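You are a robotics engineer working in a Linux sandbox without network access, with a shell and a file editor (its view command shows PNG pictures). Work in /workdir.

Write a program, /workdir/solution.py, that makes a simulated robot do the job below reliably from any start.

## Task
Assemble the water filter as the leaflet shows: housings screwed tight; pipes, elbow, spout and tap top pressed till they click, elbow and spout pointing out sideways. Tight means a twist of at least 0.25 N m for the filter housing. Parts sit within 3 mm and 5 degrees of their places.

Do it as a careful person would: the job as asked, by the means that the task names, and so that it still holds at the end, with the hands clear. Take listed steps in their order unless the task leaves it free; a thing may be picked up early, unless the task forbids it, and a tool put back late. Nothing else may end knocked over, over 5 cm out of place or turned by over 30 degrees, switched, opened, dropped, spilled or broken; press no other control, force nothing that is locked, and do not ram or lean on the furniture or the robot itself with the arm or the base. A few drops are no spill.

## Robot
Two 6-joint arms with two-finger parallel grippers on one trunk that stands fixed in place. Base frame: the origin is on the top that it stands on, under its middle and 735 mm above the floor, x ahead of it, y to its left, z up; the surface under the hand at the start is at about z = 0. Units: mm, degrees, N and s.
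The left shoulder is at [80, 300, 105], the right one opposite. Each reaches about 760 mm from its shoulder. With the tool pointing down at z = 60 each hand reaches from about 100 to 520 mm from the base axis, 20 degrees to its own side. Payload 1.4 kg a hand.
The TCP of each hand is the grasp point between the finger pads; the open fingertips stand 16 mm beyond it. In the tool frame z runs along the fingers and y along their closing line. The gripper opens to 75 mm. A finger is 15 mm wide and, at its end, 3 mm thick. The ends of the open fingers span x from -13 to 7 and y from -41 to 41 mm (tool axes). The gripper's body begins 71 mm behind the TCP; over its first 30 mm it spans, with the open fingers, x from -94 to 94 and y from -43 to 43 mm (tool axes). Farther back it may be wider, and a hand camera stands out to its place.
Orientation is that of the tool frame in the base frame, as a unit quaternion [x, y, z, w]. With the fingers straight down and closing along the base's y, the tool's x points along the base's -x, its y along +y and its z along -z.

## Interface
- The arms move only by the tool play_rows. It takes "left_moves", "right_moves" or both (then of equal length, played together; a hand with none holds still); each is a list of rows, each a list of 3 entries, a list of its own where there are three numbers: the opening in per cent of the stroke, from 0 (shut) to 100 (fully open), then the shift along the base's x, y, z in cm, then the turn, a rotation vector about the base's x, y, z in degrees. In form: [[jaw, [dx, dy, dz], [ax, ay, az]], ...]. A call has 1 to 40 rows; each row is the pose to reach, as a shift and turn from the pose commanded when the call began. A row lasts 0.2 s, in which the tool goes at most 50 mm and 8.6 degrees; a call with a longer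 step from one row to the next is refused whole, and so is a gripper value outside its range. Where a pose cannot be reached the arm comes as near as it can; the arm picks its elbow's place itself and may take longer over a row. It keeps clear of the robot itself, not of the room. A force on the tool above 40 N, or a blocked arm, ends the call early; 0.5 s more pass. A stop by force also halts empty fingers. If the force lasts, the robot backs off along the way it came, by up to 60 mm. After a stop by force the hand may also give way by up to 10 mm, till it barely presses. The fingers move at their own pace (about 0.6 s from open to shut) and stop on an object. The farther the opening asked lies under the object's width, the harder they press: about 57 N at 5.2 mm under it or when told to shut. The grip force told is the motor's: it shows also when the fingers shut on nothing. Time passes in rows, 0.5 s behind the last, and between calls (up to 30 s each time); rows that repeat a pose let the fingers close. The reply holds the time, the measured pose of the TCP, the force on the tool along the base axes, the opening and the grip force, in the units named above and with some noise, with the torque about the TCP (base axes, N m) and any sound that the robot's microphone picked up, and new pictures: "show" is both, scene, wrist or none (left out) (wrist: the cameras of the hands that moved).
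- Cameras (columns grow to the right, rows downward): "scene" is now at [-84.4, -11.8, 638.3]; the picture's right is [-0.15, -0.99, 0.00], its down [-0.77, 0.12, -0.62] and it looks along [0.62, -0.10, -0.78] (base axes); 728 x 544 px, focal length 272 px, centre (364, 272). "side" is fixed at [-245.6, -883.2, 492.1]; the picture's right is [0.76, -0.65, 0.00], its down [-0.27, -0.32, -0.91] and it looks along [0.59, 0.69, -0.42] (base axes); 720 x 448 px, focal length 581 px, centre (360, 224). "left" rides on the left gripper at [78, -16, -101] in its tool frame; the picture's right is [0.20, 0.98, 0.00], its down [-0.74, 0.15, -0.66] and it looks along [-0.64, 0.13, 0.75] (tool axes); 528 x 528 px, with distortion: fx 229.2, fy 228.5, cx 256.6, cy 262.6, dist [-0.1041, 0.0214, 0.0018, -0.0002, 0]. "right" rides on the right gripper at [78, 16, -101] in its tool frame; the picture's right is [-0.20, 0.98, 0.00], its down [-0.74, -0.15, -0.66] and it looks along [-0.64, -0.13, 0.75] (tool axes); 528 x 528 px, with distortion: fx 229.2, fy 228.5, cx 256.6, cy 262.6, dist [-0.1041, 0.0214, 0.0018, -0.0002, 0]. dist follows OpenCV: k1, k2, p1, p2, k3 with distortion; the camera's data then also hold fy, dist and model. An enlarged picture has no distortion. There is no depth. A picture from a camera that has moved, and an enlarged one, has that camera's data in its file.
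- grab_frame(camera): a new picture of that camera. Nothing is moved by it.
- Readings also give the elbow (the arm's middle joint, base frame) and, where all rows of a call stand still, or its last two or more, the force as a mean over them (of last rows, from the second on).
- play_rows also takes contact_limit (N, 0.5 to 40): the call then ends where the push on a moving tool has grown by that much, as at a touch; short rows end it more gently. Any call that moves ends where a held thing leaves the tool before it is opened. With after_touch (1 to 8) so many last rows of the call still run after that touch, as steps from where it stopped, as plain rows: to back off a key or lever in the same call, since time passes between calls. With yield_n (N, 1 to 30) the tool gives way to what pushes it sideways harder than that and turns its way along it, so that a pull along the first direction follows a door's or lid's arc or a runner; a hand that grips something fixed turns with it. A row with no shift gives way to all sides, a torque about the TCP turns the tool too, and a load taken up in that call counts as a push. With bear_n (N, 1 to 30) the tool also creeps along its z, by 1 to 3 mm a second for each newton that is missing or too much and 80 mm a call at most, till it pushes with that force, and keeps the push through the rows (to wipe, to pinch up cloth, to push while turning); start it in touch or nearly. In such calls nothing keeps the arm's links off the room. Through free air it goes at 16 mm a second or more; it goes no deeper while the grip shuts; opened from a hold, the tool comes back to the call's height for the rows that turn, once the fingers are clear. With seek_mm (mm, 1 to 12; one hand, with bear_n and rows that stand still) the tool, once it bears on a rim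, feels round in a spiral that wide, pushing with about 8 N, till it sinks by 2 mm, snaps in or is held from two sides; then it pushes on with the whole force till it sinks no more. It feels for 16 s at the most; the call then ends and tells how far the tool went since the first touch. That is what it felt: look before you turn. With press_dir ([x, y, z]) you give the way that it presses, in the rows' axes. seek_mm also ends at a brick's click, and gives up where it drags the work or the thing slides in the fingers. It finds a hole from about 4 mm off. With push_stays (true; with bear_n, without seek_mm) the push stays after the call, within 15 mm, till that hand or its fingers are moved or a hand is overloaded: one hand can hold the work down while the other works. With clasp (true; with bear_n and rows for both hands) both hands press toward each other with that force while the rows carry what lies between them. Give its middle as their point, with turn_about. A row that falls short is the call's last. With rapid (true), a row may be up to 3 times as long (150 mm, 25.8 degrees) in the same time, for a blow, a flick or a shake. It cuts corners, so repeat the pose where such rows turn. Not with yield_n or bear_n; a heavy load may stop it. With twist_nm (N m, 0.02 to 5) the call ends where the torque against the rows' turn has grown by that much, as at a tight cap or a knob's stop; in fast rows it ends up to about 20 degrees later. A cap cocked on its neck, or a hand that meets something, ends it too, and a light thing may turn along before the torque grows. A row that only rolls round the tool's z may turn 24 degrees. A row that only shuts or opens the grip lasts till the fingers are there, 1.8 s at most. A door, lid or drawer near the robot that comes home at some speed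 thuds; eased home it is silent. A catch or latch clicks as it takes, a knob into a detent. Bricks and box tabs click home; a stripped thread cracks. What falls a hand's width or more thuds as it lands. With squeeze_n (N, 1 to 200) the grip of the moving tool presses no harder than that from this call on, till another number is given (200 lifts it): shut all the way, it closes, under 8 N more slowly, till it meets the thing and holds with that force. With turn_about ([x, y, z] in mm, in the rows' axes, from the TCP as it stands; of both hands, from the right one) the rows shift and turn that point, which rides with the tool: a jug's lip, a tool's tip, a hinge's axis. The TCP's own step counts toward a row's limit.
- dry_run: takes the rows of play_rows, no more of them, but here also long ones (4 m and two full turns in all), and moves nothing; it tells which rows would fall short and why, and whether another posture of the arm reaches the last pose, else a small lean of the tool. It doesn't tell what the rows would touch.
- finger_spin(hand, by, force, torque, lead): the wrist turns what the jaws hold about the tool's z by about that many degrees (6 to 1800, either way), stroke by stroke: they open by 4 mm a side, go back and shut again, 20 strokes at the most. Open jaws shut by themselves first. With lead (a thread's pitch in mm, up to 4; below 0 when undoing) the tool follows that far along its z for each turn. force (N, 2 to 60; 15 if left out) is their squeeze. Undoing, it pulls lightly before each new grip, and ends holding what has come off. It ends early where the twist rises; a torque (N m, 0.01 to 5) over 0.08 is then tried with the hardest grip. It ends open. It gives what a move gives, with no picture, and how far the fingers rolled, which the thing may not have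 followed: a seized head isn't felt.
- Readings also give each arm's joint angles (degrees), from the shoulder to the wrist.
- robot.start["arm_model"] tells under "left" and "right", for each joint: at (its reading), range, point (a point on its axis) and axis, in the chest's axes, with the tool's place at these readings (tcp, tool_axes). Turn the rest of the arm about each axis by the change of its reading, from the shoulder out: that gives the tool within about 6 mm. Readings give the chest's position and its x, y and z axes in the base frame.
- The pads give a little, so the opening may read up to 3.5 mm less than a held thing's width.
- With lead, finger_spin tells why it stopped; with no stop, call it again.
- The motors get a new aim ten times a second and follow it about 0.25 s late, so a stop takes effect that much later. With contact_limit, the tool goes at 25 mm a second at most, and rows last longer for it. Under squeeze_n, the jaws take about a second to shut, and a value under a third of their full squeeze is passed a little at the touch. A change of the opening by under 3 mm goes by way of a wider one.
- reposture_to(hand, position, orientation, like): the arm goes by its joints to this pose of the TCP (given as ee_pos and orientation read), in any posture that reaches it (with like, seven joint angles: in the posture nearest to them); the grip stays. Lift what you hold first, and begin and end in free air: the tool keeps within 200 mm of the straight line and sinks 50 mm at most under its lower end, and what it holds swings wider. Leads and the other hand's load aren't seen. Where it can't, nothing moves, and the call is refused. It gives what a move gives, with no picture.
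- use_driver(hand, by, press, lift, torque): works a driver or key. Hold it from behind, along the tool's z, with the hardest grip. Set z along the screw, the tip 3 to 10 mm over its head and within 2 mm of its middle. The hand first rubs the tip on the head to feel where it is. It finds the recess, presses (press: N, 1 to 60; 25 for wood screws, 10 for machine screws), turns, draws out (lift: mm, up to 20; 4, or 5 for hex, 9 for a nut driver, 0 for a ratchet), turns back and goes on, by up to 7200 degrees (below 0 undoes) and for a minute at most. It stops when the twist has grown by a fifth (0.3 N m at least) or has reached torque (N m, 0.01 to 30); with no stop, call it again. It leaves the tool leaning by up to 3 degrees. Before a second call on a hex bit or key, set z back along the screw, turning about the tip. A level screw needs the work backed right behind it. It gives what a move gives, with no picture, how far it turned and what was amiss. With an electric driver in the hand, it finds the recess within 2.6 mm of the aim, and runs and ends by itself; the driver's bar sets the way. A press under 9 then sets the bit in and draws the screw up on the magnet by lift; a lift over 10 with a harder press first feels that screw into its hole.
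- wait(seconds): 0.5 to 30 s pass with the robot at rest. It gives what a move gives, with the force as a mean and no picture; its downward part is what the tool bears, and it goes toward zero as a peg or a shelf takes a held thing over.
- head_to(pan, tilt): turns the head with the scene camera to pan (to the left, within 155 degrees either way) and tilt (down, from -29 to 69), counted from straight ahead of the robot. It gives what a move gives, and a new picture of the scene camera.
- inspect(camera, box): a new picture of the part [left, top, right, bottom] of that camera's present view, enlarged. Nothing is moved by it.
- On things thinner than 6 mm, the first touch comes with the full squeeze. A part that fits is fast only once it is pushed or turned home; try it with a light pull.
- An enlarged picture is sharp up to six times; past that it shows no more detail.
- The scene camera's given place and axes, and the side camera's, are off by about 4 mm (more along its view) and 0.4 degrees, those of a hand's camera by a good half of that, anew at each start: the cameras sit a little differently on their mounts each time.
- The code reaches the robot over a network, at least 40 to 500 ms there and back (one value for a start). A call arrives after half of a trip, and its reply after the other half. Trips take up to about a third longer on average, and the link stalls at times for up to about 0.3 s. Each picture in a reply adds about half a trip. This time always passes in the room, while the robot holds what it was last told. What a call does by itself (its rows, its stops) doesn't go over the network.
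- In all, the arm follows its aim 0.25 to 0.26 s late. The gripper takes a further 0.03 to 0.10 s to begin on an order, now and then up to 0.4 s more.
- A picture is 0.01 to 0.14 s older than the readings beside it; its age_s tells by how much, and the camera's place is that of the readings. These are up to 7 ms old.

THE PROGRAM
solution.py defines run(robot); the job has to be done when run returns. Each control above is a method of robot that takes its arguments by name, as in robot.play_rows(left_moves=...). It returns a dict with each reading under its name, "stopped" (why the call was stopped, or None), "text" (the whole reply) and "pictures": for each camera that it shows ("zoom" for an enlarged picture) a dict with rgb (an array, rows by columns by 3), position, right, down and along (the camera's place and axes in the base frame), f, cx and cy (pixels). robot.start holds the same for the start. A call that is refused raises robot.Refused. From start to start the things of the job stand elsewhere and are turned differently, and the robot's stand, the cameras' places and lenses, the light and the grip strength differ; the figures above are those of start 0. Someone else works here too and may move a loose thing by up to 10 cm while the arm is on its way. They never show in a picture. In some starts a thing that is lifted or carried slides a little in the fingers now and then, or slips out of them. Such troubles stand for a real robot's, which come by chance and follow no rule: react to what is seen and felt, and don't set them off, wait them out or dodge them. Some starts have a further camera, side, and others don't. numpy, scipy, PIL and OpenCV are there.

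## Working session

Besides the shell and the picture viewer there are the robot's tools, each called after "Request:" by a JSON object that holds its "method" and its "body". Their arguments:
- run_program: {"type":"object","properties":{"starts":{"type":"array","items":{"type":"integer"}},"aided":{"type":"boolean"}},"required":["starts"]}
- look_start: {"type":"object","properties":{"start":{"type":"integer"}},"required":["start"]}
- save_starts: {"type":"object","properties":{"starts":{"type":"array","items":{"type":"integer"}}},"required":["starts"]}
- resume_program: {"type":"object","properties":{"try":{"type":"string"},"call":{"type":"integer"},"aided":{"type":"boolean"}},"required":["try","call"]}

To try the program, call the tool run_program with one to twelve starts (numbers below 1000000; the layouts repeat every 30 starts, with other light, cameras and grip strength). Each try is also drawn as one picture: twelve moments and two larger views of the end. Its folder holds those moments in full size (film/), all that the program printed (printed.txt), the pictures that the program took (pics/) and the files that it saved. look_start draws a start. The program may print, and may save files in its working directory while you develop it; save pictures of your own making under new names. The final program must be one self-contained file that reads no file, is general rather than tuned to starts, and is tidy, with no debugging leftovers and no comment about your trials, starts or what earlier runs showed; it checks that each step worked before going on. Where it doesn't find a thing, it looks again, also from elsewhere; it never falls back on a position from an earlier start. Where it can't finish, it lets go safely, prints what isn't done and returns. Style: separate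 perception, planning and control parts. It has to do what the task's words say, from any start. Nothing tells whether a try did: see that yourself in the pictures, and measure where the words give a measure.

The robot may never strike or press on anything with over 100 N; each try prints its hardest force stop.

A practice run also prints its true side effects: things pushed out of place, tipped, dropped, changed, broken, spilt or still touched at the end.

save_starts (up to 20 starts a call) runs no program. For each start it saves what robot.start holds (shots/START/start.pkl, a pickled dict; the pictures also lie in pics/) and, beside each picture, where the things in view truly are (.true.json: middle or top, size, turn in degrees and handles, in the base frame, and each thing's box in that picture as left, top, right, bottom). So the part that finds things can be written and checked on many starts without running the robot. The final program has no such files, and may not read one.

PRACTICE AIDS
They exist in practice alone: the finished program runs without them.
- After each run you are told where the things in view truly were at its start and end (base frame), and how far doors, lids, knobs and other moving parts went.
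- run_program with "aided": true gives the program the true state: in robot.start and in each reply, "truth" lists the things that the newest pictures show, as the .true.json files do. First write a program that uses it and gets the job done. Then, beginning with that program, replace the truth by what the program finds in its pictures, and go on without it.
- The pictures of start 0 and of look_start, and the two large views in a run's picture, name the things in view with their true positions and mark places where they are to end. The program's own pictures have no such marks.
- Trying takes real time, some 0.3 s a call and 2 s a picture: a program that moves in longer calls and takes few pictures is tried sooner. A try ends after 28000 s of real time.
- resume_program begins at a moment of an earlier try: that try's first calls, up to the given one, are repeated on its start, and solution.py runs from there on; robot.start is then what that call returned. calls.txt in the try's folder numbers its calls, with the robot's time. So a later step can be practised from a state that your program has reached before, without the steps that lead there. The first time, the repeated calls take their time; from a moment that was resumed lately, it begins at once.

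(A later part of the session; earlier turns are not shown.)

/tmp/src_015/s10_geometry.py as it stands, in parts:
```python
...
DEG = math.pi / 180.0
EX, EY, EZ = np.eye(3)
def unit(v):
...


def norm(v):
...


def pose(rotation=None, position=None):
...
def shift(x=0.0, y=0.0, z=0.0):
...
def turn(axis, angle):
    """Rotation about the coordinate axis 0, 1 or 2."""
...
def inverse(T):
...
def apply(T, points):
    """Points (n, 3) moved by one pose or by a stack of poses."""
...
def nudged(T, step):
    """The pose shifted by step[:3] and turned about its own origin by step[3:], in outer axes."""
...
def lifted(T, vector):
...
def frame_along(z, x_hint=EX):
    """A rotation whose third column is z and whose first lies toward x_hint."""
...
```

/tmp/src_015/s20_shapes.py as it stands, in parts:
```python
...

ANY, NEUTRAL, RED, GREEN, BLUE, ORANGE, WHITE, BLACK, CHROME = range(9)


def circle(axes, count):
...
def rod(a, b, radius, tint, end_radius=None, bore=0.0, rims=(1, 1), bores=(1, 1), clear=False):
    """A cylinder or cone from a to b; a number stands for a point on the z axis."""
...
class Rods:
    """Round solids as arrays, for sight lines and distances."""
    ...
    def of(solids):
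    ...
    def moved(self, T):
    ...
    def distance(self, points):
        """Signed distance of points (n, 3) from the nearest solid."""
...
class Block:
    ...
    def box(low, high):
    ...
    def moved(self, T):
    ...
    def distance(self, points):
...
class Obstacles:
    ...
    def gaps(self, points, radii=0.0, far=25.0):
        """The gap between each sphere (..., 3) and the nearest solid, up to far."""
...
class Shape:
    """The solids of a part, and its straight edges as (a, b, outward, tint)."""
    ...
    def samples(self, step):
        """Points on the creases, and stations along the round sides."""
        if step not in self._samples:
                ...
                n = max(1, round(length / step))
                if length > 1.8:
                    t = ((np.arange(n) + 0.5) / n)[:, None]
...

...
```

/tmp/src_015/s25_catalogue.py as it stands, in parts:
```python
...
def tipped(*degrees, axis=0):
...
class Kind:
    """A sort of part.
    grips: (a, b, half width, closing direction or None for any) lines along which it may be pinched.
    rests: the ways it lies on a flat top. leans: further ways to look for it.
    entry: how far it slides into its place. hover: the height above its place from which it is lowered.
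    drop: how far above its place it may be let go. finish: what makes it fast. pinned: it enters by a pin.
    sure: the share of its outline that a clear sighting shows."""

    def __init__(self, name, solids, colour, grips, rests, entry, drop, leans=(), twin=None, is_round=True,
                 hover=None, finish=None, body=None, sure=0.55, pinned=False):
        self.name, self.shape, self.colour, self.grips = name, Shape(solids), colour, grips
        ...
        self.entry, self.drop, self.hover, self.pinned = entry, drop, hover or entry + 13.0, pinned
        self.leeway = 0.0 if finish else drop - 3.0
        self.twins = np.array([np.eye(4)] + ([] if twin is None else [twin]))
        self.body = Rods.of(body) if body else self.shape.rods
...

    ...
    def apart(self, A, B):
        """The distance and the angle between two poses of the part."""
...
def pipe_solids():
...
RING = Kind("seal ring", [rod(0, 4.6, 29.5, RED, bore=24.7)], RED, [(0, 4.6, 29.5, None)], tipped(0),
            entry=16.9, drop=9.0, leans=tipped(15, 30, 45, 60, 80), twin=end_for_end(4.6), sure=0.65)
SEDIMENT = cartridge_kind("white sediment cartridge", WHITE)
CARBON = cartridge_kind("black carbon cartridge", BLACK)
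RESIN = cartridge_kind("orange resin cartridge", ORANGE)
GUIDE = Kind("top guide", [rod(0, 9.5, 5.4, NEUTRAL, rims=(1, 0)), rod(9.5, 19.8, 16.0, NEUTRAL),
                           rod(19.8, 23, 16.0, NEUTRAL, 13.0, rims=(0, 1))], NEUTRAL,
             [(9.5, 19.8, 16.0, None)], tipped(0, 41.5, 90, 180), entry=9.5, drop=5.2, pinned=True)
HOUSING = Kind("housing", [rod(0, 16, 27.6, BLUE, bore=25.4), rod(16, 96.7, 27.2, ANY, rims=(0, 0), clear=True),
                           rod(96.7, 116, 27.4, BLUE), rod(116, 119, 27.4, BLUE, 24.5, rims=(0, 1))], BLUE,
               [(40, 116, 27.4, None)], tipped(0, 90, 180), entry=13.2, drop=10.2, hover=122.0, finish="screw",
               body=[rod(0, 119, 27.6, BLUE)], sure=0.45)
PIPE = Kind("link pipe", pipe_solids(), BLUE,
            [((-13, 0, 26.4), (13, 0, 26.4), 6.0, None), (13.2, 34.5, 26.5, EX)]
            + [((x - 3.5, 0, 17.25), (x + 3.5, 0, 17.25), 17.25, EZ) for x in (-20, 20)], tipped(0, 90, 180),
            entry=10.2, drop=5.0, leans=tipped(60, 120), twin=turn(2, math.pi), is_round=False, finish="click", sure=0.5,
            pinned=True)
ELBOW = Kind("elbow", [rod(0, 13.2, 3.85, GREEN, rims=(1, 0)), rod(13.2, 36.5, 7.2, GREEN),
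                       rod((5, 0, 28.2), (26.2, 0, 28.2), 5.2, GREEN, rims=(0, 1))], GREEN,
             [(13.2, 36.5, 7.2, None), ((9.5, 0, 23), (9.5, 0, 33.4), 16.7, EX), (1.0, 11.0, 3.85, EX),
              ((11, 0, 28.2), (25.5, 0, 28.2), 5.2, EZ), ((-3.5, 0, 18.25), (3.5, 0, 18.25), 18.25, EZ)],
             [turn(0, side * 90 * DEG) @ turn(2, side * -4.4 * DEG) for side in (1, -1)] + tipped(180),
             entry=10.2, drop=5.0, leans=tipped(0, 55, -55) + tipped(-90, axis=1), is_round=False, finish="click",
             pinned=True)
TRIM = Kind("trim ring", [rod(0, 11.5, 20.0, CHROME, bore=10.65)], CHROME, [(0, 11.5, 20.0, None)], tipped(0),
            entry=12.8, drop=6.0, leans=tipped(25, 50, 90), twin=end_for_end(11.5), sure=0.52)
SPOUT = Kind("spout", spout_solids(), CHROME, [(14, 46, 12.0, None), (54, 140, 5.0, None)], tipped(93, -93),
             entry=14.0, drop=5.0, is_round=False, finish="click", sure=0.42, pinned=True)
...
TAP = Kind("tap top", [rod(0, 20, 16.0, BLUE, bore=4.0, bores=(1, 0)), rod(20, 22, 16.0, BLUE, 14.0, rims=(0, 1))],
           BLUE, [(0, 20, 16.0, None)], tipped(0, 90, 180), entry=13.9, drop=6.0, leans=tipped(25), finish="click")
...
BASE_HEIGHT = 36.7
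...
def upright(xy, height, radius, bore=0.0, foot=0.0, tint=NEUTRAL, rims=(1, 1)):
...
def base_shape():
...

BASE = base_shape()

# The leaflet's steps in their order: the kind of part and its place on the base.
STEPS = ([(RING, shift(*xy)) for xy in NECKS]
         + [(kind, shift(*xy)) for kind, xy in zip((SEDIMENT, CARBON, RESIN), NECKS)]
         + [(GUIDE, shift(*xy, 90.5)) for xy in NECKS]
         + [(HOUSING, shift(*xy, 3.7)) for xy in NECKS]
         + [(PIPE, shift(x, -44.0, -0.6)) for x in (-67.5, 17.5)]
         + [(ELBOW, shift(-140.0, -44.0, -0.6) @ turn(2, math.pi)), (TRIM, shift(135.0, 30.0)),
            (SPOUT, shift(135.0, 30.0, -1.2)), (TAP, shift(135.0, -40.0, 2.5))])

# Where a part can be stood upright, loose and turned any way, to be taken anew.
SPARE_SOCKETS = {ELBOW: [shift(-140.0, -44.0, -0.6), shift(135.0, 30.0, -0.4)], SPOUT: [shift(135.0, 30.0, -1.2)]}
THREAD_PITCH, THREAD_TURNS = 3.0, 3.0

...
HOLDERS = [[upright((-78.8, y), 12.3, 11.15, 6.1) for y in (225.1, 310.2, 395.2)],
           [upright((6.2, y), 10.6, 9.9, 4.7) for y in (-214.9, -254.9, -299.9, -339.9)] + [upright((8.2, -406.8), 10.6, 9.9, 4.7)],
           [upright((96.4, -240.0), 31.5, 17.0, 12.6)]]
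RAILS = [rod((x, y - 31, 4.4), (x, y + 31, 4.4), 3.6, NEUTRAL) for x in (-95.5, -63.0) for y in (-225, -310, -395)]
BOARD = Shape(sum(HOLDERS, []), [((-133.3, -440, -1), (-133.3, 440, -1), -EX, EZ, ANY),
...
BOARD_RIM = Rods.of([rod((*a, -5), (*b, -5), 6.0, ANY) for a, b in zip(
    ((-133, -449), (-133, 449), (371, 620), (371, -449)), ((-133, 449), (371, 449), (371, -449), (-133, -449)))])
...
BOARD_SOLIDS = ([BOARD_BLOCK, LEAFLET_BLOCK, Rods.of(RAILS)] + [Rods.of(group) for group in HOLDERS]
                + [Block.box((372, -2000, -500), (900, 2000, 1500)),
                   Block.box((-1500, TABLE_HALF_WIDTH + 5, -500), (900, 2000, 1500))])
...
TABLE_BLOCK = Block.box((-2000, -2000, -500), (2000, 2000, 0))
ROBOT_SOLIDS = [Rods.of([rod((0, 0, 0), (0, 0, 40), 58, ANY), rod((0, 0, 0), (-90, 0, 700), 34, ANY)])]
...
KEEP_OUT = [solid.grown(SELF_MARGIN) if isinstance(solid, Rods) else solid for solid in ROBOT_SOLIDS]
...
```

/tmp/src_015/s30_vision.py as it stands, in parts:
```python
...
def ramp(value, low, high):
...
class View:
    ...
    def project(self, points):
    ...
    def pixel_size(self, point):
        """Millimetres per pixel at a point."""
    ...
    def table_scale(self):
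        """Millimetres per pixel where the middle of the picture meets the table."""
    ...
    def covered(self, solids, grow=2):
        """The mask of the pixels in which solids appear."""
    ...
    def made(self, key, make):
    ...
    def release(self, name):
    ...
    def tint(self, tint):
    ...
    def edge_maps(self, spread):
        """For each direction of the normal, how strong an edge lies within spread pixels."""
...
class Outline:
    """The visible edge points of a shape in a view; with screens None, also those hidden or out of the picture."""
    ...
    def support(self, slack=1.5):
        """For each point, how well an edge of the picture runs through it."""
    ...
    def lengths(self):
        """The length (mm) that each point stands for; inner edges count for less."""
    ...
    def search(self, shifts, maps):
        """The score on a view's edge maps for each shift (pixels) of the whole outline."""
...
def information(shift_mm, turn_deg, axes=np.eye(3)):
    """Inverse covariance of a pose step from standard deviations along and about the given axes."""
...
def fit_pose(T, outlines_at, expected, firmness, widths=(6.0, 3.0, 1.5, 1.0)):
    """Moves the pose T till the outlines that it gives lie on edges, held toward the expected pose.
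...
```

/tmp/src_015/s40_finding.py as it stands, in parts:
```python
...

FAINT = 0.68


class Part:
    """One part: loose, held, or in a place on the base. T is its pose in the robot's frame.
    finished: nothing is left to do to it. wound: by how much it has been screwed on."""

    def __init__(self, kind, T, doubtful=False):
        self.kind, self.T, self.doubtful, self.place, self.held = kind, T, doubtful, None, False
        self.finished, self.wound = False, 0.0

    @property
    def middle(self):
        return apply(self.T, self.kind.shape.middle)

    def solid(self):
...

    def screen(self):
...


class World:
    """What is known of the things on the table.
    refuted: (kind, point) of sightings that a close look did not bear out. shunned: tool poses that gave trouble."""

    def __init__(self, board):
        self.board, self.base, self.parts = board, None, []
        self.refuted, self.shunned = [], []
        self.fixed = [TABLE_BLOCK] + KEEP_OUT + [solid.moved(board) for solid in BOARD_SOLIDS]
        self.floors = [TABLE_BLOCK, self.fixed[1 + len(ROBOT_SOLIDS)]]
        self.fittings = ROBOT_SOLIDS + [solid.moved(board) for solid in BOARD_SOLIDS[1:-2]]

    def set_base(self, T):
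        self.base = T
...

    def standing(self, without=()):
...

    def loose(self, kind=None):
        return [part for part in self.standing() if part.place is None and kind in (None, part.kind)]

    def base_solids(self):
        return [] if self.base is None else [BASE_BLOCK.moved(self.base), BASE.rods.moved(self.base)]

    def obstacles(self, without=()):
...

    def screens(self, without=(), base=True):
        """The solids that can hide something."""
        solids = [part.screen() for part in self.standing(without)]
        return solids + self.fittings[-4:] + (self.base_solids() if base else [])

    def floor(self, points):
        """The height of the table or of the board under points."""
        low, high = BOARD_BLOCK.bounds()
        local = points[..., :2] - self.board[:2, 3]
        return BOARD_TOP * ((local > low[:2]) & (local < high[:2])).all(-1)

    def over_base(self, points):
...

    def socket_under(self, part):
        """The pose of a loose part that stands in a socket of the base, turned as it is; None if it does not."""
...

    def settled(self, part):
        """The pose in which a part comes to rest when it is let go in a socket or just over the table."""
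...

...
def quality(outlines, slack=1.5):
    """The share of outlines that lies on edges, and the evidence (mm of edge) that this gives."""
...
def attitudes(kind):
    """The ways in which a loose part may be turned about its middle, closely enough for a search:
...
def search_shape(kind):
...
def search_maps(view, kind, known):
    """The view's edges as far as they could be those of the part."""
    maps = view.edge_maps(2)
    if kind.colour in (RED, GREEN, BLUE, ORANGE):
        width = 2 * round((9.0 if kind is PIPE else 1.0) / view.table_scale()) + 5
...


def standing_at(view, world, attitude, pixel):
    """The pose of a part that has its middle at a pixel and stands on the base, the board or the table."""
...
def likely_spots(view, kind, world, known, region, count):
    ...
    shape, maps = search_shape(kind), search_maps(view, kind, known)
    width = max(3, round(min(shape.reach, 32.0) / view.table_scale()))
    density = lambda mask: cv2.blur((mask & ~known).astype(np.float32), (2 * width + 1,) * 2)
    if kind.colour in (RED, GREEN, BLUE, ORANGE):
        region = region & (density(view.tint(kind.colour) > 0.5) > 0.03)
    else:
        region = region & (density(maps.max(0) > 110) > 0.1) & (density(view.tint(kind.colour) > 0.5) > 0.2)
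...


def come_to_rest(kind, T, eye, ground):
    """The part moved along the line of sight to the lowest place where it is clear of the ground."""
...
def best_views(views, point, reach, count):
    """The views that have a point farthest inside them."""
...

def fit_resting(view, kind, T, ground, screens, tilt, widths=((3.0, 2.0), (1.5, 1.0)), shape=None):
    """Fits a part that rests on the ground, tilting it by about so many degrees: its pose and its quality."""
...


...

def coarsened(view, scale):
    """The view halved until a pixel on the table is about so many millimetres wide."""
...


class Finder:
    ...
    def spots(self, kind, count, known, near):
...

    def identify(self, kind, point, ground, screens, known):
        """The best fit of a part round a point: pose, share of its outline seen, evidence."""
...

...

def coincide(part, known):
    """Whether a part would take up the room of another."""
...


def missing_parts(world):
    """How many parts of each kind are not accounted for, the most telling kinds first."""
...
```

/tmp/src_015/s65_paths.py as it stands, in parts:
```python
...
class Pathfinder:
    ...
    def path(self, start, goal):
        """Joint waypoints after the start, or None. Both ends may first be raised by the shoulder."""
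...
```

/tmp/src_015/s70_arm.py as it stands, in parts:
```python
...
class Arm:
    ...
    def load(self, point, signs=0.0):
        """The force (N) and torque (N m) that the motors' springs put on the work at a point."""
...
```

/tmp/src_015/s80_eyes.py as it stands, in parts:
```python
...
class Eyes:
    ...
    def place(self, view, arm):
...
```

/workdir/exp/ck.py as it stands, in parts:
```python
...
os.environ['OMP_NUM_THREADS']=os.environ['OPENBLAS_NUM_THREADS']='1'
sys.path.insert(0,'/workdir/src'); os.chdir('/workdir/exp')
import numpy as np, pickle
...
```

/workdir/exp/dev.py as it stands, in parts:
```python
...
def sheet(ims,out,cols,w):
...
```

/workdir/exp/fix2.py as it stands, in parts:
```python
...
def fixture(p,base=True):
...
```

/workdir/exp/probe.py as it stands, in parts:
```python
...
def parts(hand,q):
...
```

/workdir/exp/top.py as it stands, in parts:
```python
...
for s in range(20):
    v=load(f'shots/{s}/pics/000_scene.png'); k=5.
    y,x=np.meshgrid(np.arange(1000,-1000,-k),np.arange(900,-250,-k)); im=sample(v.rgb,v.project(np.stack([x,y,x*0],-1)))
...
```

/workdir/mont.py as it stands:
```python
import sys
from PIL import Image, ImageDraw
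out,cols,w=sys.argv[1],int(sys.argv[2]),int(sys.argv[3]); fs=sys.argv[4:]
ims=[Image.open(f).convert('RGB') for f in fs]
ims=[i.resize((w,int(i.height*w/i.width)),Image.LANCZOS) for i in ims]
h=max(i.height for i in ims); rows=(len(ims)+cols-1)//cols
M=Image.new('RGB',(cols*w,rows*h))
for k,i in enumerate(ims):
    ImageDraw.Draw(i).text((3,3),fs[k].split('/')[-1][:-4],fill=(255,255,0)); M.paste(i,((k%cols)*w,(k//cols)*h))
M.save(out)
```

```bash
cd /workdir && cat > /tmp/e1.py <<'EOF'
import sys; sys.path.insert(0,'/workdir/exp'); from ed import *
sub('s20_shapes.py','if length > 1.8:','if length > 1.8 and not s["clear"]:')
f='s25_catalogue.py'
sub(f,'''    grips: (a, b, half width, closing direction or None for any) lines along which it may be pinched.
    rests: the ways it lies on a flat top. leans: further ways to look for it.
''','''    grips: (a, b, half width, closing direction or None for any) lines along which it may be pinched.
    rests: the ways it lies on a flat top. shaky: for each, what it costs to leave it so.
    leans: further ways to look for it.
''')
sub(f,'''                 hover=None, finish=None, body=None, sure=0.55, pinned=False):''','''                 hover=None, finish=None, body=None, sure=0.55, pinned=False, shaky=None):''')
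sub(f,'''        self.leeway = 0.0 if finish else drop - 3.0
''','''        self.leeway, self.shaky = 0.0 if finish else drop - 3.0, shaky or [0.0] * len(rests)
''')
cut(f,'PIPE = Kind(','TRIM = Kind(','''PIPE = Kind("link pipe", pipe_solids(), BLUE,
            [((-13, 0, 26.4), (13, 0, 26.4), 6.0, None), (13.2, 34.5, 26.5, EX)]
            + [((x - 3.5, 0, 17.25), (x + 3.5, 0, 17.25), 17.25, EZ) for x in (-20, 20)], tipped(0, 90, 180),
            entry=10.2, drop=5.0, leans=tipped(60, 120), twin=turn(2, math.pi), is_round=False, finish="click",
            sure=0.5, pinned=True, shaky=(25.0, 0.0, 2.0))
ELBOW = Kind("elbow", [rod(0, 13.6, 3.97, GREEN, rims=(1, 0)), rod(13.6, 37.6, 7.42, GREEN),
                       rod((5, 0, 29.05), (27.0, 0, 29.05), 5.35, GREEN, rims=(0, 1))], GREEN,
             [(13.6, 37.6, 7.42, None), ((9.8, 0, 23.7), (9.8, 0, 34.4), 17.2, EX), (1.0, 11.3, 3.97, EX),
              ((11.3, 0, 29.05), (26.3, 0, 29.05), 5.35, EZ), ((-3.6, 0, 18.8), (3.6, 0, 18.8), 18.8, EZ)],
             [turn(0, side * 90 * DEG) @ turn(2, side * -4.4 * DEG) for side in (1, -1)] + tipped(180),
             entry=10.6, drop=5.0, leans=tipped(0, 55, -55) + tipped(-90, axis=1), is_round=False, finish="click",
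             pinned=True, shaky=(0.0, 0.0, 6.0))
''')
sub(f,'''BASE = base_shape()
''','''def box_rim(low, high, radius):
    """Rods along the twelve edges of a box."""
    corners = np.array(list(itertools.product(*zip(low, high))), float)
    return Rods.of([rod(a, b, radius, ANY) for a, b in itertools.combinations(corners, 2) if np.sum(a != b) == 1])


BASE = base_shape()
BASE_RIM = box_rim((-163, -68, 2 - BASE_HEIGHT), (163, 68, -2), 5.0)
''')
sub(f,'(ELBOW, shift(-140.0, -44.0, -0.6) @ turn(2, math.pi))','(ELBOW, shift(-140.0, -44.0, -1.0) @ turn(2, math.pi))')
cut(f,'# Where a part can be stood upright','THREAD_PITCH','''# Where a part can be stood upright and loose, to be taken anew: on the base, and in the holders of the board.
BASE_SOCKETS = {ELBOW: [shift(-140.0, -44.0, -1.0), shift(135.0, 30.0, -0.8)], SPOUT: [shift(135.0, 30.0, -1.2)]}
SMALL_HOLDERS = [(6.2, -214.9), (6.2, -254.9), (6.2, -299.9), (6.2, -339.9), (8.2, -406.8)]
BOARD_SOCKETS = {ELBOW: [shift(*xy) for xy in SMALL_HOLDERS],
                 PIPE: [shift(6.2, y) @ turn(2, math.pi / 2) for y in (-234.9, -319.9)]}
''')
sub(f,'''           [upright((6.2, y), 10.6, 9.9, 4.7) for y in (-214.9, -254.9, -299.9, -339.9)] + [upright((8.2, -406.8), 10.6, 9.9, 4.7)],
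           [upright((96.4, -240.0), 31.5, 17.0, 12.6)]]
''','''           [upright(xy, 10.6, 9.9, 4.7) for xy in SMALL_HOLDERS], [upright((96.4, -240.0), 31.5, 17.0, 12.6)]]
SMALL_HOLDER_SHAPE = Shape(HOLDERS[1])
''')

f='s40_finding.py'
cut(f,'FAINT = 0.68','    @property','''FAINT = 0.68
# How far a sighting is in doubt: clear, faint and not yet looked at from close by, or faint even from there.
CLEAR, UNCHECKED, UNCLEAR = range(3)


class Part:
    """One part: loose, held, or in a place on the base. T is its pose in the robot's frame.
    finished: nothing is left to do to it. wound: by how much it has been screwed on. misses: failed tries to take it."""

    def __init__(self, kind, T, doubt=CLEAR):
        self.kind, self.T, self.doubt, self.place, self.held = kind, T, doubt, None, False
        self.finished, self.wound, self.misses = False, 0.0, 0

''')
cut(f,'class World:','    def set_base','''class World:
    """What is known of the things on the table. holders: the pose of the board as a hand last saw its holders.
    refuted: (kind, point) of sightings that a close look did not bear out. shunned: tool poses that gave trouble."""

    def __init__(self, board):
        self.board, self.holders, self.base, self.parts = board, board, None, []
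        self.refuted, self.shunned = [], []
        self.fixed = [TABLE_BLOCK] + KEEP_OUT + [solid.moved(board) for solid in BOARD_SOLIDS]
        self.floors = [TABLE_BLOCK, self.fixed[1 + len(ROBOT_SOLIDS)]]
        self.fittings = ROBOT_SOLIDS + [solid.moved(board) for solid in BOARD_SOLIDS[1:-2]]

''')
cut(f,'    def loose(self','    def base_solids','''    def loose(self, kind=None, doubt=UNCLEAR):
        return [part for part in self.standing() if part.place is None and kind in (None, part.kind) and part.doubt <= doubt]

    def refute(self, part):
        self.parts.remove(part)
        self.refuted.append((part.kind, part.middle))

    def touching(self, part):
        """The loose parts that lie against a part."""
        skin = apply(part.T, part.kind.hull)
        return [near for near in self.loose() if near is not part and near.solid().distance(skin).min() < 5.0]

''')
cut(f,'    def screens(self','    def floor(','''    def screens(self, without=(), base=True):
        """The solids that can hide something."""
        solids = [part.screen() for part in self.standing(without)]
        return solids + self.fittings[-4:] + (self.base_solids() if base else [])

    def familiar(self, without=()):
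        """The solids whose edges are accounted for."""
        return (self.fittings + [BOARD_RIM.moved(self.board), BASE_RIM.moved(self.base), BASE.rods.moved(self.base)]
                + [part.solid() for part in self.standing(without) if part.doubt == CLEAR])

''')
cut(f,'    def socket_under','    def settled','''    def fixture(self, on_base):
        return self.base if on_base else self.holders

    def sockets(self, kind):
        return ([self.base @ socket for socket in BASE_SOCKETS.get(kind, [])]
                + [self.holders @ socket for socket in BOARD_SOCKETS.get(kind, [])])

    def socket_under(self, part):
        """The pose of a loose part that stands in a socket, turned as it is; None if it does not."""
        for socket in self.sockets(part.kind):
            local = inverse(socket) @ part.T
            if norm(local[:3, 3] * (1.0, 1.0, 0.5)) < 7.0 and local[2, 2] > 0.9:
                return socket @ turn(2, math.atan2(local[1, 0] - local[0, 1], local[0, 0] + local[1, 1]))

    def intruders(self, kind, place):
        """The loose parts in the room that a part needs on its way down into a place."""
        column = np.concatenate([apply(lifted(place, rise * EZ), kind.hull) for rise in (0.0, kind.hover / 2, kind.hover)])
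        return [part for part in self.loose() if part.solid().distance(column).min() < 1.0]

''')
sub(f,'''    width = max(3, round(min(shape.reach, 32.0) / view.table_scale()))
    density = lambda mask: cv2.blur((mask & ~known).astype(np.float32), (2 * width + 1,) * 2)
    if kind.colour in (RED, GREEN, BLUE, ORANGE):
        region = region & (density(view.tint(kind.colour) > 0.5) > 0.03)
''','''    width, span = (max(3, round(min(shape.reach, most) / view.table_scale())) for most in (32.0, 52.0))
    density = lambda mask, half=width: cv2.blur((mask & ~known).astype(np.float32), (2 * half + 1,) * 2)
    if kind.colour in VIVID:
        region = region & (density(view.tint(kind.colour) > 0.5, span) > 0.03)
''')
sub(f,'if kind.colour in (RED, GREEN, BLUE, ORANGE):','if kind.colour in VIVID:')
sub('s20_shapes.py','WHITE, BLACK, CHROME = range(9)\n','WHITE, BLACK, CHROME = range(9)\nVIVID = (RED, GREEN, BLUE, ORANGE)\n')
cut(f,'def fit_resting','def coarsened','''class Resting:
    """Fits a kind of part, as it rests among the things of the world, to a view. A fit is its pose, the share of
    its outline seen, and the evidence. without: known parts that may be this very part."""

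    def __init__(self, view, kind, world, without=()):
        self.view, self.kind = view, kind
        self.ground, self.screens = world.obstacles(without), world.screens(without)
        self.familiar = view.covered(world.familiar(without), 2)

    def novelty(self, outline):
        """The share of the edges under an outline that no known thing accounts for."""
        found = outline.support() * outline.lengths()
        x, y = np.round(outline.pixels).astype(int).T
        return found[~self.familiar[y, x]].sum() / (found.sum() + 1e-6)

    def fit(self, T, tilt, widths=((3.0, 2.0), (1.5, 1.0)), shape=None):
        """The fit from a rough pose, which may be tilted by about so many degrees."""
        view, kind, shape = self.view, self.kind, shape or self.kind.shape
        centred = pose(position=shape.middle)
        outlines_at = lambda M: [Outline(view, shape, M @ inverse(centred), self.screens)]
        expected = T
        for stage in widths:
            M = come_to_rest(kind, T, view.eye, self.ground) @ centred
            firmness = information((8.0, 8.0, 1.5), 1.0, frame_along(view.eye - M[:3, 3]))
            firmness[3:, 3:] = information(1.0, (tilt, tilt, 15.0))[3:, 3:]
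            T = fit_pose(M, outlines_at, pose(expected[:3, :3], M[:3, 3]), firmness, stage)[0] @ inverse(centred)
        outline, = outlines_at(T @ centred)
        share, evidence = quality([outline])
        sunk = self.ground.gaps(apply(T, kind.hull)).min()
        trust = min(1.0, outline.share / 0.3) * ramp(sunk, -8.0, -4.0) * (0.6 + 0.4 * ramp(self.novelty(outline), 0.25, 0.6))
        return T, share * trust, min(evidence, evidence * trust)

    def levelled(self, fit):
        """A fit in which the part lies flat, unless the one given is clearly better."""
        flat = self.kind.levelled(fit[0])
        if self.kind.apart(flat, fit[0])[1] > 22 * DEG:
            return fit
        T, share, evidence = self.fit(flat, 0.3)
        return (T, max(share, fit[1]), max(evidence, fit[2])) if share > 0.9 * fit[1] else fit

    def with_hook(self, T):
        """With the spout's stem found, tries its hook all the way round."""
        maps, tried = self.view.edge_maps(3), []
        shifts = np.array(list(itertools.product(range(-6, 7, 2), repeat=2)))
        for roll in np.arange(0, 360, 12) * DEG:
            rolled = T @ turn(2, roll)
            for pitch in {0.0, math.asin(np.clip(-rolled[2, 0] * 0.42 - rolled[2, 2], 0.0, 1.0))}:
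                C = nudged(rolled, np.r_[0, 0, 0, pitch * unit(np.cross(rolled[:3, 2], EZ))])
                tried.append((Outline(self.view, SPOUT.shape, C, self.screens).search(shifts, maps).max(), C))
        tried.sort(key=lambda entry: -entry[0])
        return max((self.fit(C, 8.0, ((6.0, 3.0), (2.0, 1.2))) for _, C in tried[:4]), key=lambda fit: fit[2])


''')
cut(f,'    def identify(','def coincide','''    def identify(self, resting, point, known):
        """The best fit of a part round a point."""
        view, kind, shape = resting.view, resting.kind, search_shape(resting.kind)
        maps = view.made(("search", kind.name), lambda: search_maps(view, kind, view.covered(known, 0)))
        span = np.arange(-5, 6) * max(1, round(1.3 / view.pixel_size(point)))
        shifts, centre, best = np.array(list(itertools.product(span, span))), view.project(point), {}
        for way in attitudes(kind):
            outline = Outline(view, shape, standing_at(view, self.world, way, centre), None, max(4.0, shape.reach / 7))
            found = outline.search(shifts, maps)
            best.setdefault(way[0], []).append((found.max(), centre + shifts[found.argmax()], way))
        ranked = [sorted(group, key=lambda entry: -entry[0]) for group in best.values()]
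        tried = sorted((entry for group in ranked for entry in group[:2]), key=lambda entry: -entry[0])
        fits = []
        for score, pixel, way in tried[:4] + [entry for entry in tried[4:] if entry[2][0] == 0][:1]:
            if score >= 0.7 * tried[0][0]:
                T, stable = standing_at(view, self.world, way, pixel), way[0] < len(kind.rests)
                T, share, evidence = resting.fit(T, 4.0 if stable else 12.0, shape=shape)
                fits.append((T, share, evidence - (0.0 if stable else 4.0 + 0.08 * abs(evidence))))
        fit = max(fits, key=lambda fit: fit[2])
        if kind is SPOUT and fit[1] > 0.22:
            fit = resting.with_hook(fit[0])
        return resting.levelled(fit) if fit[1] > 0.25 else fit

    def candidates(self, kind, count, near=None, without=()):
        """Fits of a part, best first. near: (point, radius) narrows the search."""
        world = self.world
        known = world.fittings + world.base_solids()[self.on_base:] + [part.screen() for part in world.standing(without)]
        rims = [BOARD_RIM.moved(world.board), BASE_RIM.moved(world.base)] * (kind.colour not in VIVID)
        resting = functools.lru_cache(maxsize=None)(lambda view: Resting(view, kind, world, without))
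        fits = [self.identify(resting(view), point, known) for point in self.spots(kind, count, known + rims, near)
                for view in best_views(self.views, point, search_shape(kind).reach, 1)]
        for view in self.views:
            view.release("search")
        return sorted((fit for fit in fits if fit[1] > FAINT * kind.sure), key=lambda fit: -fit[2])

    def add(self, kind, wanted, doubt, near):
        """Enters up to so many further parts of a kind into the world. Clear ones oust those in doubt."""
        world = self.world
        weaker = [part for part in world.loose() if part.doubt > doubt == CLEAR]
        for T, share, _ in self.candidates(kind, 3 + 3 * wanted, near, weaker):
            part = Part(kind, T, CLEAR if share > kind.sure else UNCHECKED)
            refuted = sum(k is kind and norm(point - part.middle) < max(15.0, 0.6 * kind.shape.reach) for k, point in world.refuted)
            ousted = [known for known in world.standing() if coincide(part, known)]
            if wanted and part.doubt <= doubt and refuted <= (part.doubt == CLEAR) and all(known in weaker for known in ousted):
                part.share = share  #DEV
                world.parts = [known for known in world.parts if known not in ousted] + [part]
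                wanted -= 1
        if not wanted and doubt == CLEAR:
            world.parts = [part for part in world.parts if part.kind is not kind or part not in weaker]

    def add_missing(self, near=None):
        """Clear sightings go first, so that a poor match of one kind cannot take the place of another."""
        for doubt in (CLEAR, UNCHECKED):
            for kind, wanted in missing_parts(self.world, doubt).items():
                self.add(kind, wanted, doubt, near)


''')
cut(f,'def missing_parts',None,'''def missing_parts(world, doubt=UNCLEAR):
    """How many parts of each kind are not accounted for with at most some doubt, the most telling kinds first."""
    counts = {kind: sum(k is kind for k, _ in STEPS) - sum(part.kind is kind and part.doubt <= doubt for part in world.parts)
              for kind in (HOUSING, RESIN, RING, ELBOW, PIPE, TAP, SEDIMENT, CARBON, SPOUT, TRIM, GUIDE)}
    return {kind: count for kind, count in counts.items() if count > 0}
''')
EOF
python3 /tmp/e1.py && cat exp/surv.py exp/ck.py && export OMP_NUM_THREADS=1 && cd /workdir && (python3 exp/surv2.py 0 1 2 3 4 > /tmp/a.txt 2>&1 & python3 exp/surv2.py 5 6 7 8 9 > /tmp/b.txt 2>&1; wait; cat /tmp/a.txt /tmp/b.txt)
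```

```text
import sys; sys.path.insert(0,'/workdir/exp'); sys.path.insert(0,'/workdir/src')
from dev import *
from s40_finding import *
np.set_printoptions(suppress=True,linewidth=200,precision=1)
PARK=np.array([0,-35,65,50,0,0])*DEG
def truth(s):
    out={}
    for f in glob.glob(f'/workdir/shots/{s}/pics/*.true.json'):
        for t in json.load(open(f))['things']: out[(t['name'],tuple(t['centre']))]=t
    return list(out.values())
def prepare(s):
    L=pickle.load(open(f'/workdir/runs/008_start{s}/log.pkl','rb'))
    wide=View(L['wide']); rough=rough_board(wide); white=white_balance(wide,rough)
    wide=View(L['wide'],white); views=[View(t,white) for t in L['tiles']]
    for v in views+[wide]: v.screens=[arm_solid(h,PARK) for h in HANDS]
    board,corr=measure_board(views,rough)
    for v in views+[wide]: v.T=corr@v.told
    return wide,views,World(board),rough,corr
if __name__=='__main__':
  for s in range(10):
    t0=time.time(); wide,views,W,rough,corr=prepare(s); t1=time.time()
    B=find_base(wide,views,W); tr=[t for t in truth(s) if t['name']=='filter base'][0]
    print(s,rough[:2,3],W.board[:2,3],wide.white.round(2).tolist(),(log_rotation(corr[:3,:3])/DEG),np.round(quality([Outline(v,BOARD,W.board) for v in views]),2).tolist(),'base',None if B is None else (apply(B,[0,0,-6.2])-tr['centre'],round(math.atan2(B[1,0],B[0,0])/DEG-tr['yaw'],1),round(angle_between(B[:3,2],EZ)/DEG,1),tr['tilt'],round(quality([Outline(v,BASE,B) for v in views])[0],2)),round(t1-t0,1),round(time.time()-t1,1))
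import os,sys
os.environ['OMP_NUM_THREADS']=os.environ['OPENBLAS_NUM_THREADS']='1'
sys.path.insert(0,'/workdir/src'); os.chdir('/workdir/exp')
import numpy as np, pickle
np.set_printoptions(precision=1,suppress=True,linewidth=170)
import s90_job as J
from s90_job import *
import devlog
def load(path):
    g=vars(J); names=devlog._named(g)
    names.update({k:v for k,v in g.items() if isinstance(v,type)})
    class R: Refused=RuntimeError
    names['robot']=R(); names['none']={}
    class U(pickle.Unpickler):
        def persistent_load(s,k): return names[k]
        def find_class(s,m,n): return g[n] if n in g and isinstance(g[n],type) and 'numpy' not in m and 'scipy' not in m else super().find_class(m,n)
    return U(open('/workdir/runs/'+path,'rb')).load()
def route(R):
    leg=R.best()
    if leg is None: return 'NONE take=%s'%R.can_take()
    tables={(way,hand):np.array([stop[way][hand].by_grasp() for stop in R.stops]).reshape(-1,len(g)) for way in (0,1) for hand,g in R.grasps.items()}
    legs,cost=R.cheapest(tables); out=[f'{cost:.1f}']
    for hand,grasp,take,leave,_,_ in legs:
        d=lambda o:(lambda k:f"tilt{angle_between(o.tool(k)[:3,2],-EZ)/DEG:.0f} c{o.cost[k]:.1f} at{o.part_pose(k)[:3,3].round()} up{o.part_pose(k)[2,:3].round(1)}{'S' if o.seated else ''}")(o.best_for(grasp))
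        g=R.grasps[hand]
        out.append(f"  {hand} w{g.width[grasp]:.0f} gc{g.cost[grasp]:.1f} z{g.T[grasp][:3,2].round(1)}: {d(take[0]) if take[0] is not None else ''} > {d(leave[0])}")
    return '\n'.join(out)
0 housi[0.55/2 0.46/1 0.46/3] orang[0.77/1] seal[0.90/1 0.90/2 0.88/1] elbow[0.67] link[0.70/2 0.66/1] tap[0.78] white[0.85/2] black[0.88/0] spout[0.52] trim[0.66/1] top[0.74/2 0.65/1 0.70/1] 17s
1 housi[0.56/5 0.56/6 0.53/6] orang[0.85/7] seal[0.87/8 0.85/8 0.80/7] elbow[0.62] link[0.61/7 MISS] tap[0.62] white[0.75/7] black[0.91/7] spout[0.45] trim[0.71/8] top[0.77/6 0.70/7 0.63/7] 17s
2 housi[0.55/3 0.56/3 0.49/3] orang[0.81/3] seal[0.89/4 0.88/4 0.83/4] elbow[0.58] link[0.62/3 0.62/4] tap[0.69] white[0.85/4] black[0.72/4] spout[0.45] trim[0.68/3] top[0.76/4 0.69/4 0.69/3] 16s
3 housi[0.57/8 0.55/7 0.45/8] orang[0.81/8] seal[0.86/9 0.83/9 0.80/9] elbow[MISS] link[0.60/10 0.54/9] tap[0.70] white[0.70/9] black[0.91/9] spout[0.52] trim[0.53/9] top[0.78/9 0.73/9 0.64/9] 17s
4 housi[0.53/6 0.49/7 0.49/7] orang[0.85/6] seal[0.87/4 0.86/5 0.53/5] elbow[0.66] link[0.68/3 0.65/4] tap[0.78] white[0.79/4] black[0.65/3] spout[0.47] trim[0.60/4] top[0.81/6 0.64/4 0.57/4] 19s
5 housi[0.63/5 0.48/6 0.65/95] orang[0.83/4] seal[0.86/6 0.85/6 0.82/6] elbow[0.59] link[0.70/6 0.55/7] tap[0.64] white[0.83/4] black[0.75/6] spout[0.51] trim[0.78/7] top[0.72/6 0.64/5 0.68/7] 17s
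6 housi[0.76/6 0.66/7 0.50/3] orang[0.78/5] seal[0.85/7 0.86/6 0.83/8] elbow[0.68] link[0.58/6 0.54/5] tap[0.61] white[0.81/5] black[0.85/1] spout[MISS] trim[0.63/4] top[0.75/6 0.65/5 0.60/243/t41] 20s
7 housi[0.56/4 0.50/4 0.48/4] orang[0.86/3] seal[0.87/4 0.86/4 0.85/4] elbow[0.70] link[0.60/4 0.55/4] tap[0.69] white[0.80/4] black[0.93/4] spout[0.47] trim[0.51/421/t47] top[0.79/3 0.68/3 MISS] 20s
8 housi[0.54/12 0.49/12 0.46/12] orang[0.85/10] seal[0.91/10 0.89/10 0.87/9] elbow[0.77] link[0.64/9 0.59/10] tap[0.76] white[0.81/8] black[0.91/9] spout[0.50] trim[0.74/11] top[0.77/7 0.75/7 0.61/7] 17s
9 housi[0.54/3 0.56/2 0.51/2] orang[0.82/3] seal[0.86/4 0.86/4 0.85/4] elbow[0.68] link[0.64/4 0.53/4] tap[0.68] white[0.88/3] black[0.92/3] spout[0.51] trim[0.66/3] top[0.81/4 0.80/4 0.72/3] 16s
```

```bash
cd /workdir && python3 mont.py v/m.png 1 1900 v/s6.png v/s7.png && python3 -c "
from PIL import Image; print(Image.open('/workdir/v/m.png').size)"
```

```text
(1900, 1416)
```

View /workdir/v/m.png

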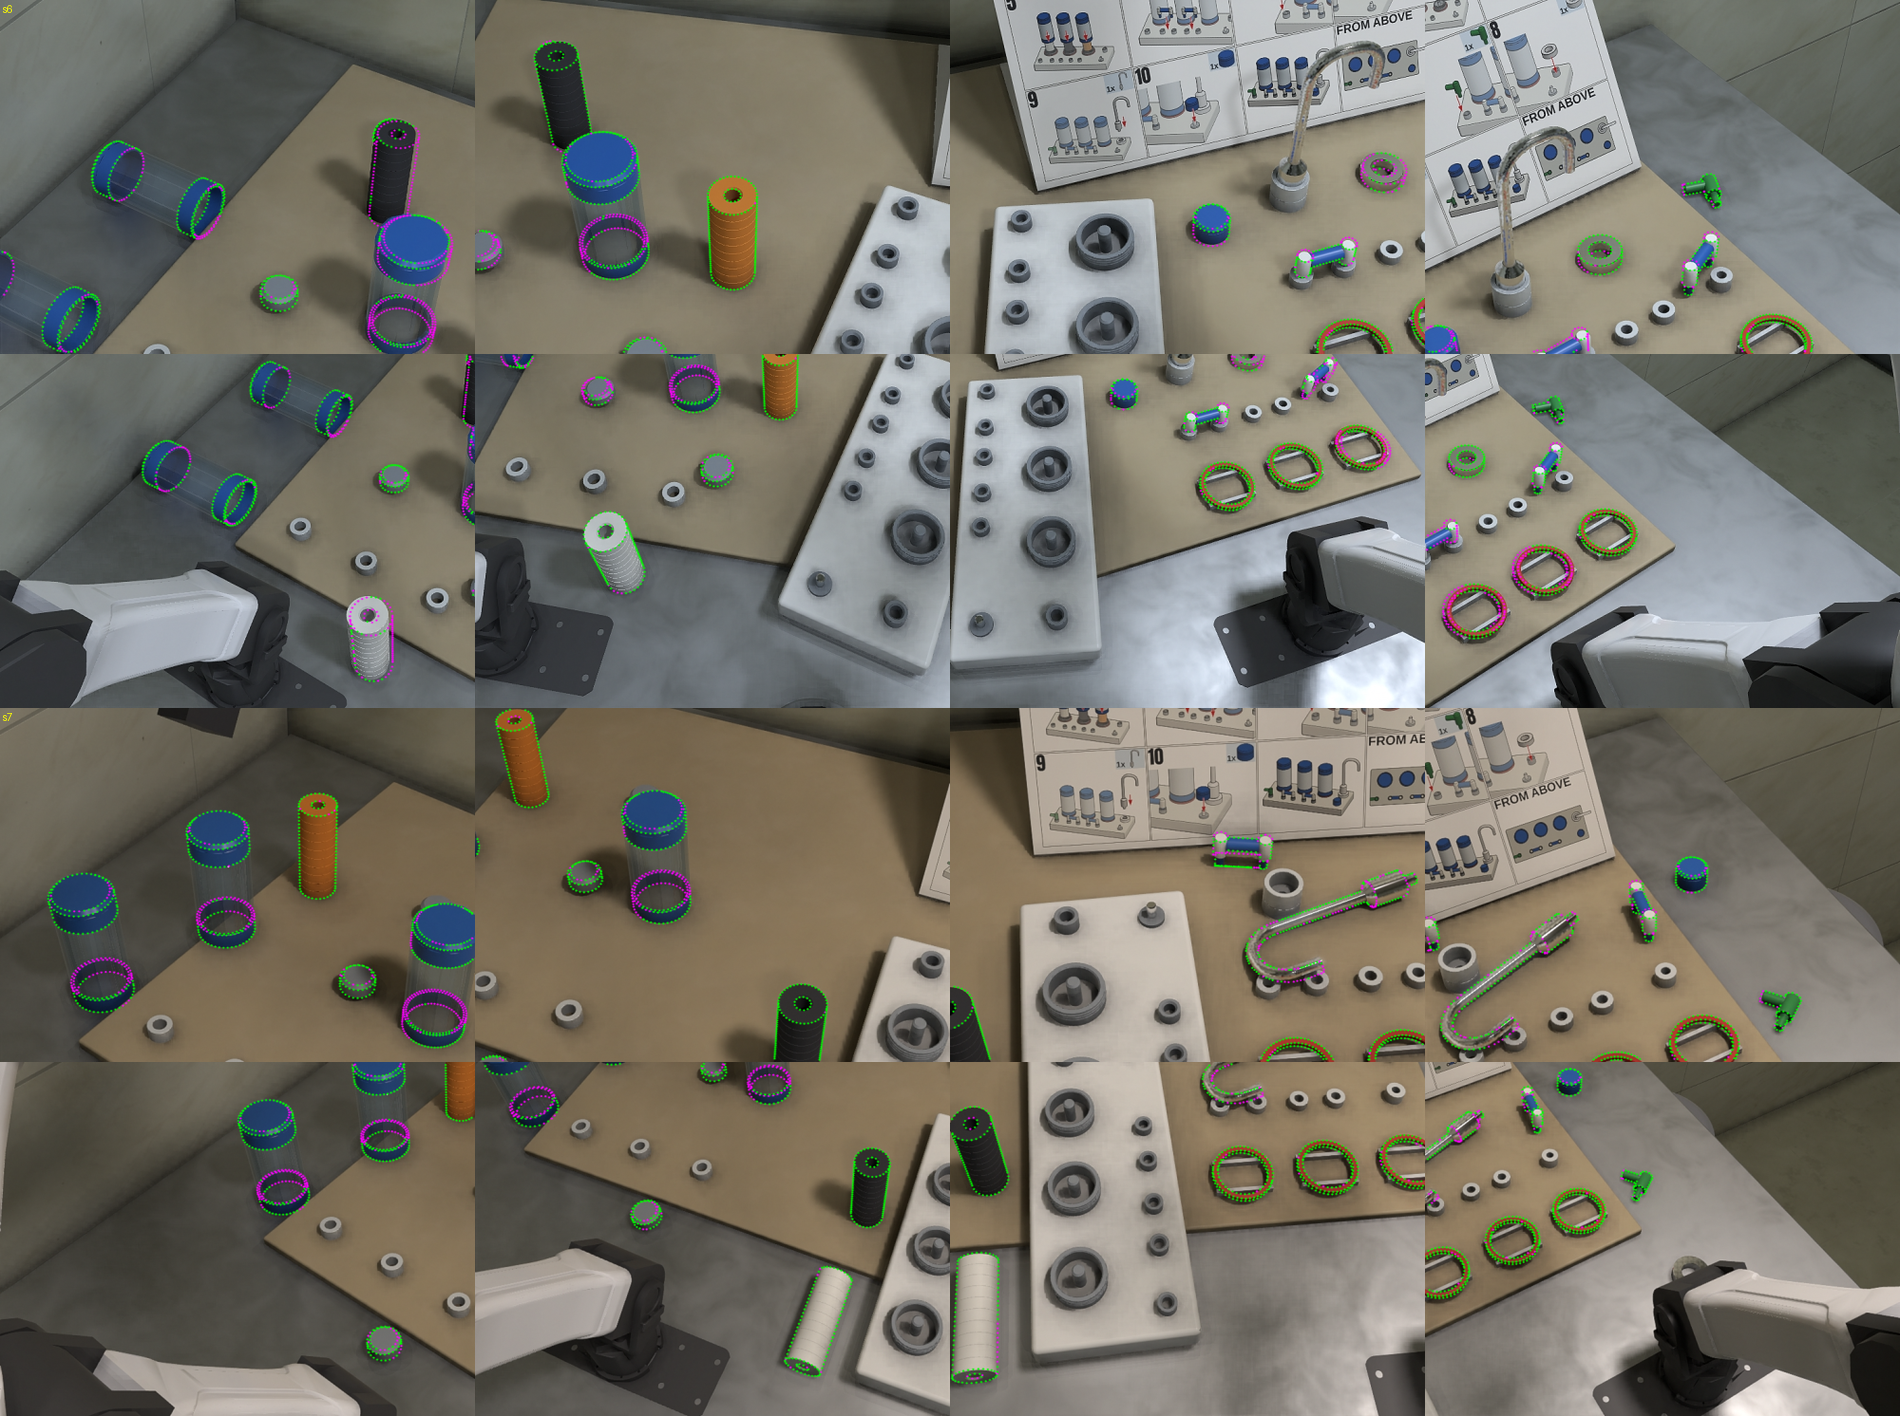

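```bash
cd /workdir && for s in 0 1 2 3 4 5 6 7 8 9 15 17; do echo $s $(grep -m1 '^survey' runs/015_start$s/log.txt | grep -oE "(spou|trim|top)\[[^ ]*|missing.*" | tr '\n' ' '); done; ls shots | tr '\n' ' '; python3 - <<'EOF'
import json,glob
for s in range(30):
    out={}
    for f in glob.glob(f'/workdir/shots/{s}/pics/*.true.json'):
        for t in json.load(open(f))['things']: out[(t['name'],tuple(t['centre']))]=t
    for t in out.values():
        if 'spout' in t['name'] or 'holder' in t['name']: print(s,{k:v for k,v in t.items() if k not in('box',)})
EOF
```

```text
0 spou[535,-56,21]0.51 trim[312,-576,6]0.66 top[197,303,12]0.74 top[229,384,11]0.64 top[413,111,23]0.67) missing ()
1 spou[390,-170,26]0.45 trim[488,24,18]0.70 top[404,489,23]0.78 top[229,317,23]0.69 top[183,213,11]0.67) missing (link pipe)
2 trim[468,-306,18]0.69 top[342,464,23]0.76 top[230,213,23]0.69 top[447,593,11]0.70 spou[350,-452,9]0.42) missing ()
3 spou[384,-651,19]0.55 trim[391,-419,18]0.53 top[548,-49,23]0.81 top[329,32,23]0.73 top[199,104,12]0.71 missing ()
4 spou[223,-481,46]0.54 trim[369,-552,16]0.65 top[164,95,11]0.81 top[252,326,24]0.66 top[326,370,12]0.60 missing ()
5 spou[181,168,18]0.42 trim[380,-283,5]0.80 top[505,481,23]0.76 top[186,300,11]0.66 top[213,664,12]0.69 missing (housing)
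6 trim[399,-381,18]0.65 top[332,296,23]0.77 top[255,141,23]0.72 spou[393,-282,57]0.32) missing (top guide)
7 spou[275,695,25]0.47 top[419,385,24]0.79 top[196,355,11]0.66 trim[704,-424,40]0.58 top[448,-232,24]0.41) missing ()
8 spou[442,-412,19]0.54 trim[155,-176,6]0.67 top[529,372,23]0.76 top[411,470,11]0.76 top[505,469,16]0.69) missing ()
9 spou[689,343,44]0.57 trim[236,-458,13]0.65 top[479,414,23]0.79 top[536,404,23]0.79 top[236,269,23]0.75) missing ()
15 spou[216,-74,17]0.53 trim[171,-270,5]0.74 top[543,289,23]0.76 top[517,407,23]0.71 top[380,474,12]0.74) missing ()
17 spou[299,-252,21]0.51 top[509,133,23]0.80 top[169,145,11]0.75 top[379,264,12]0.58 trim[406,-664,28]0.52) missing ()
0 1 10 11 12 13 14 15 16 17 18 19 2 3 4 5 6 7 8 9 
```

```bash
cd /workdir && python3 - <<'EOF'
import sys; sys.path.insert(0,'exp')
from dev import *
ims=[]
for s in range(10,20):
    v=load(f'shots/{s}/pics/000_scene.png')
    im=v.rgb[120:420,60:700].copy()
    cv2.putText(im,str(s),(5,20),0,.7,(255,255,0),2); ims.append(im)
sheet(ims,'v/m.png',2,900)
EOF
```

```text
(no output)
```

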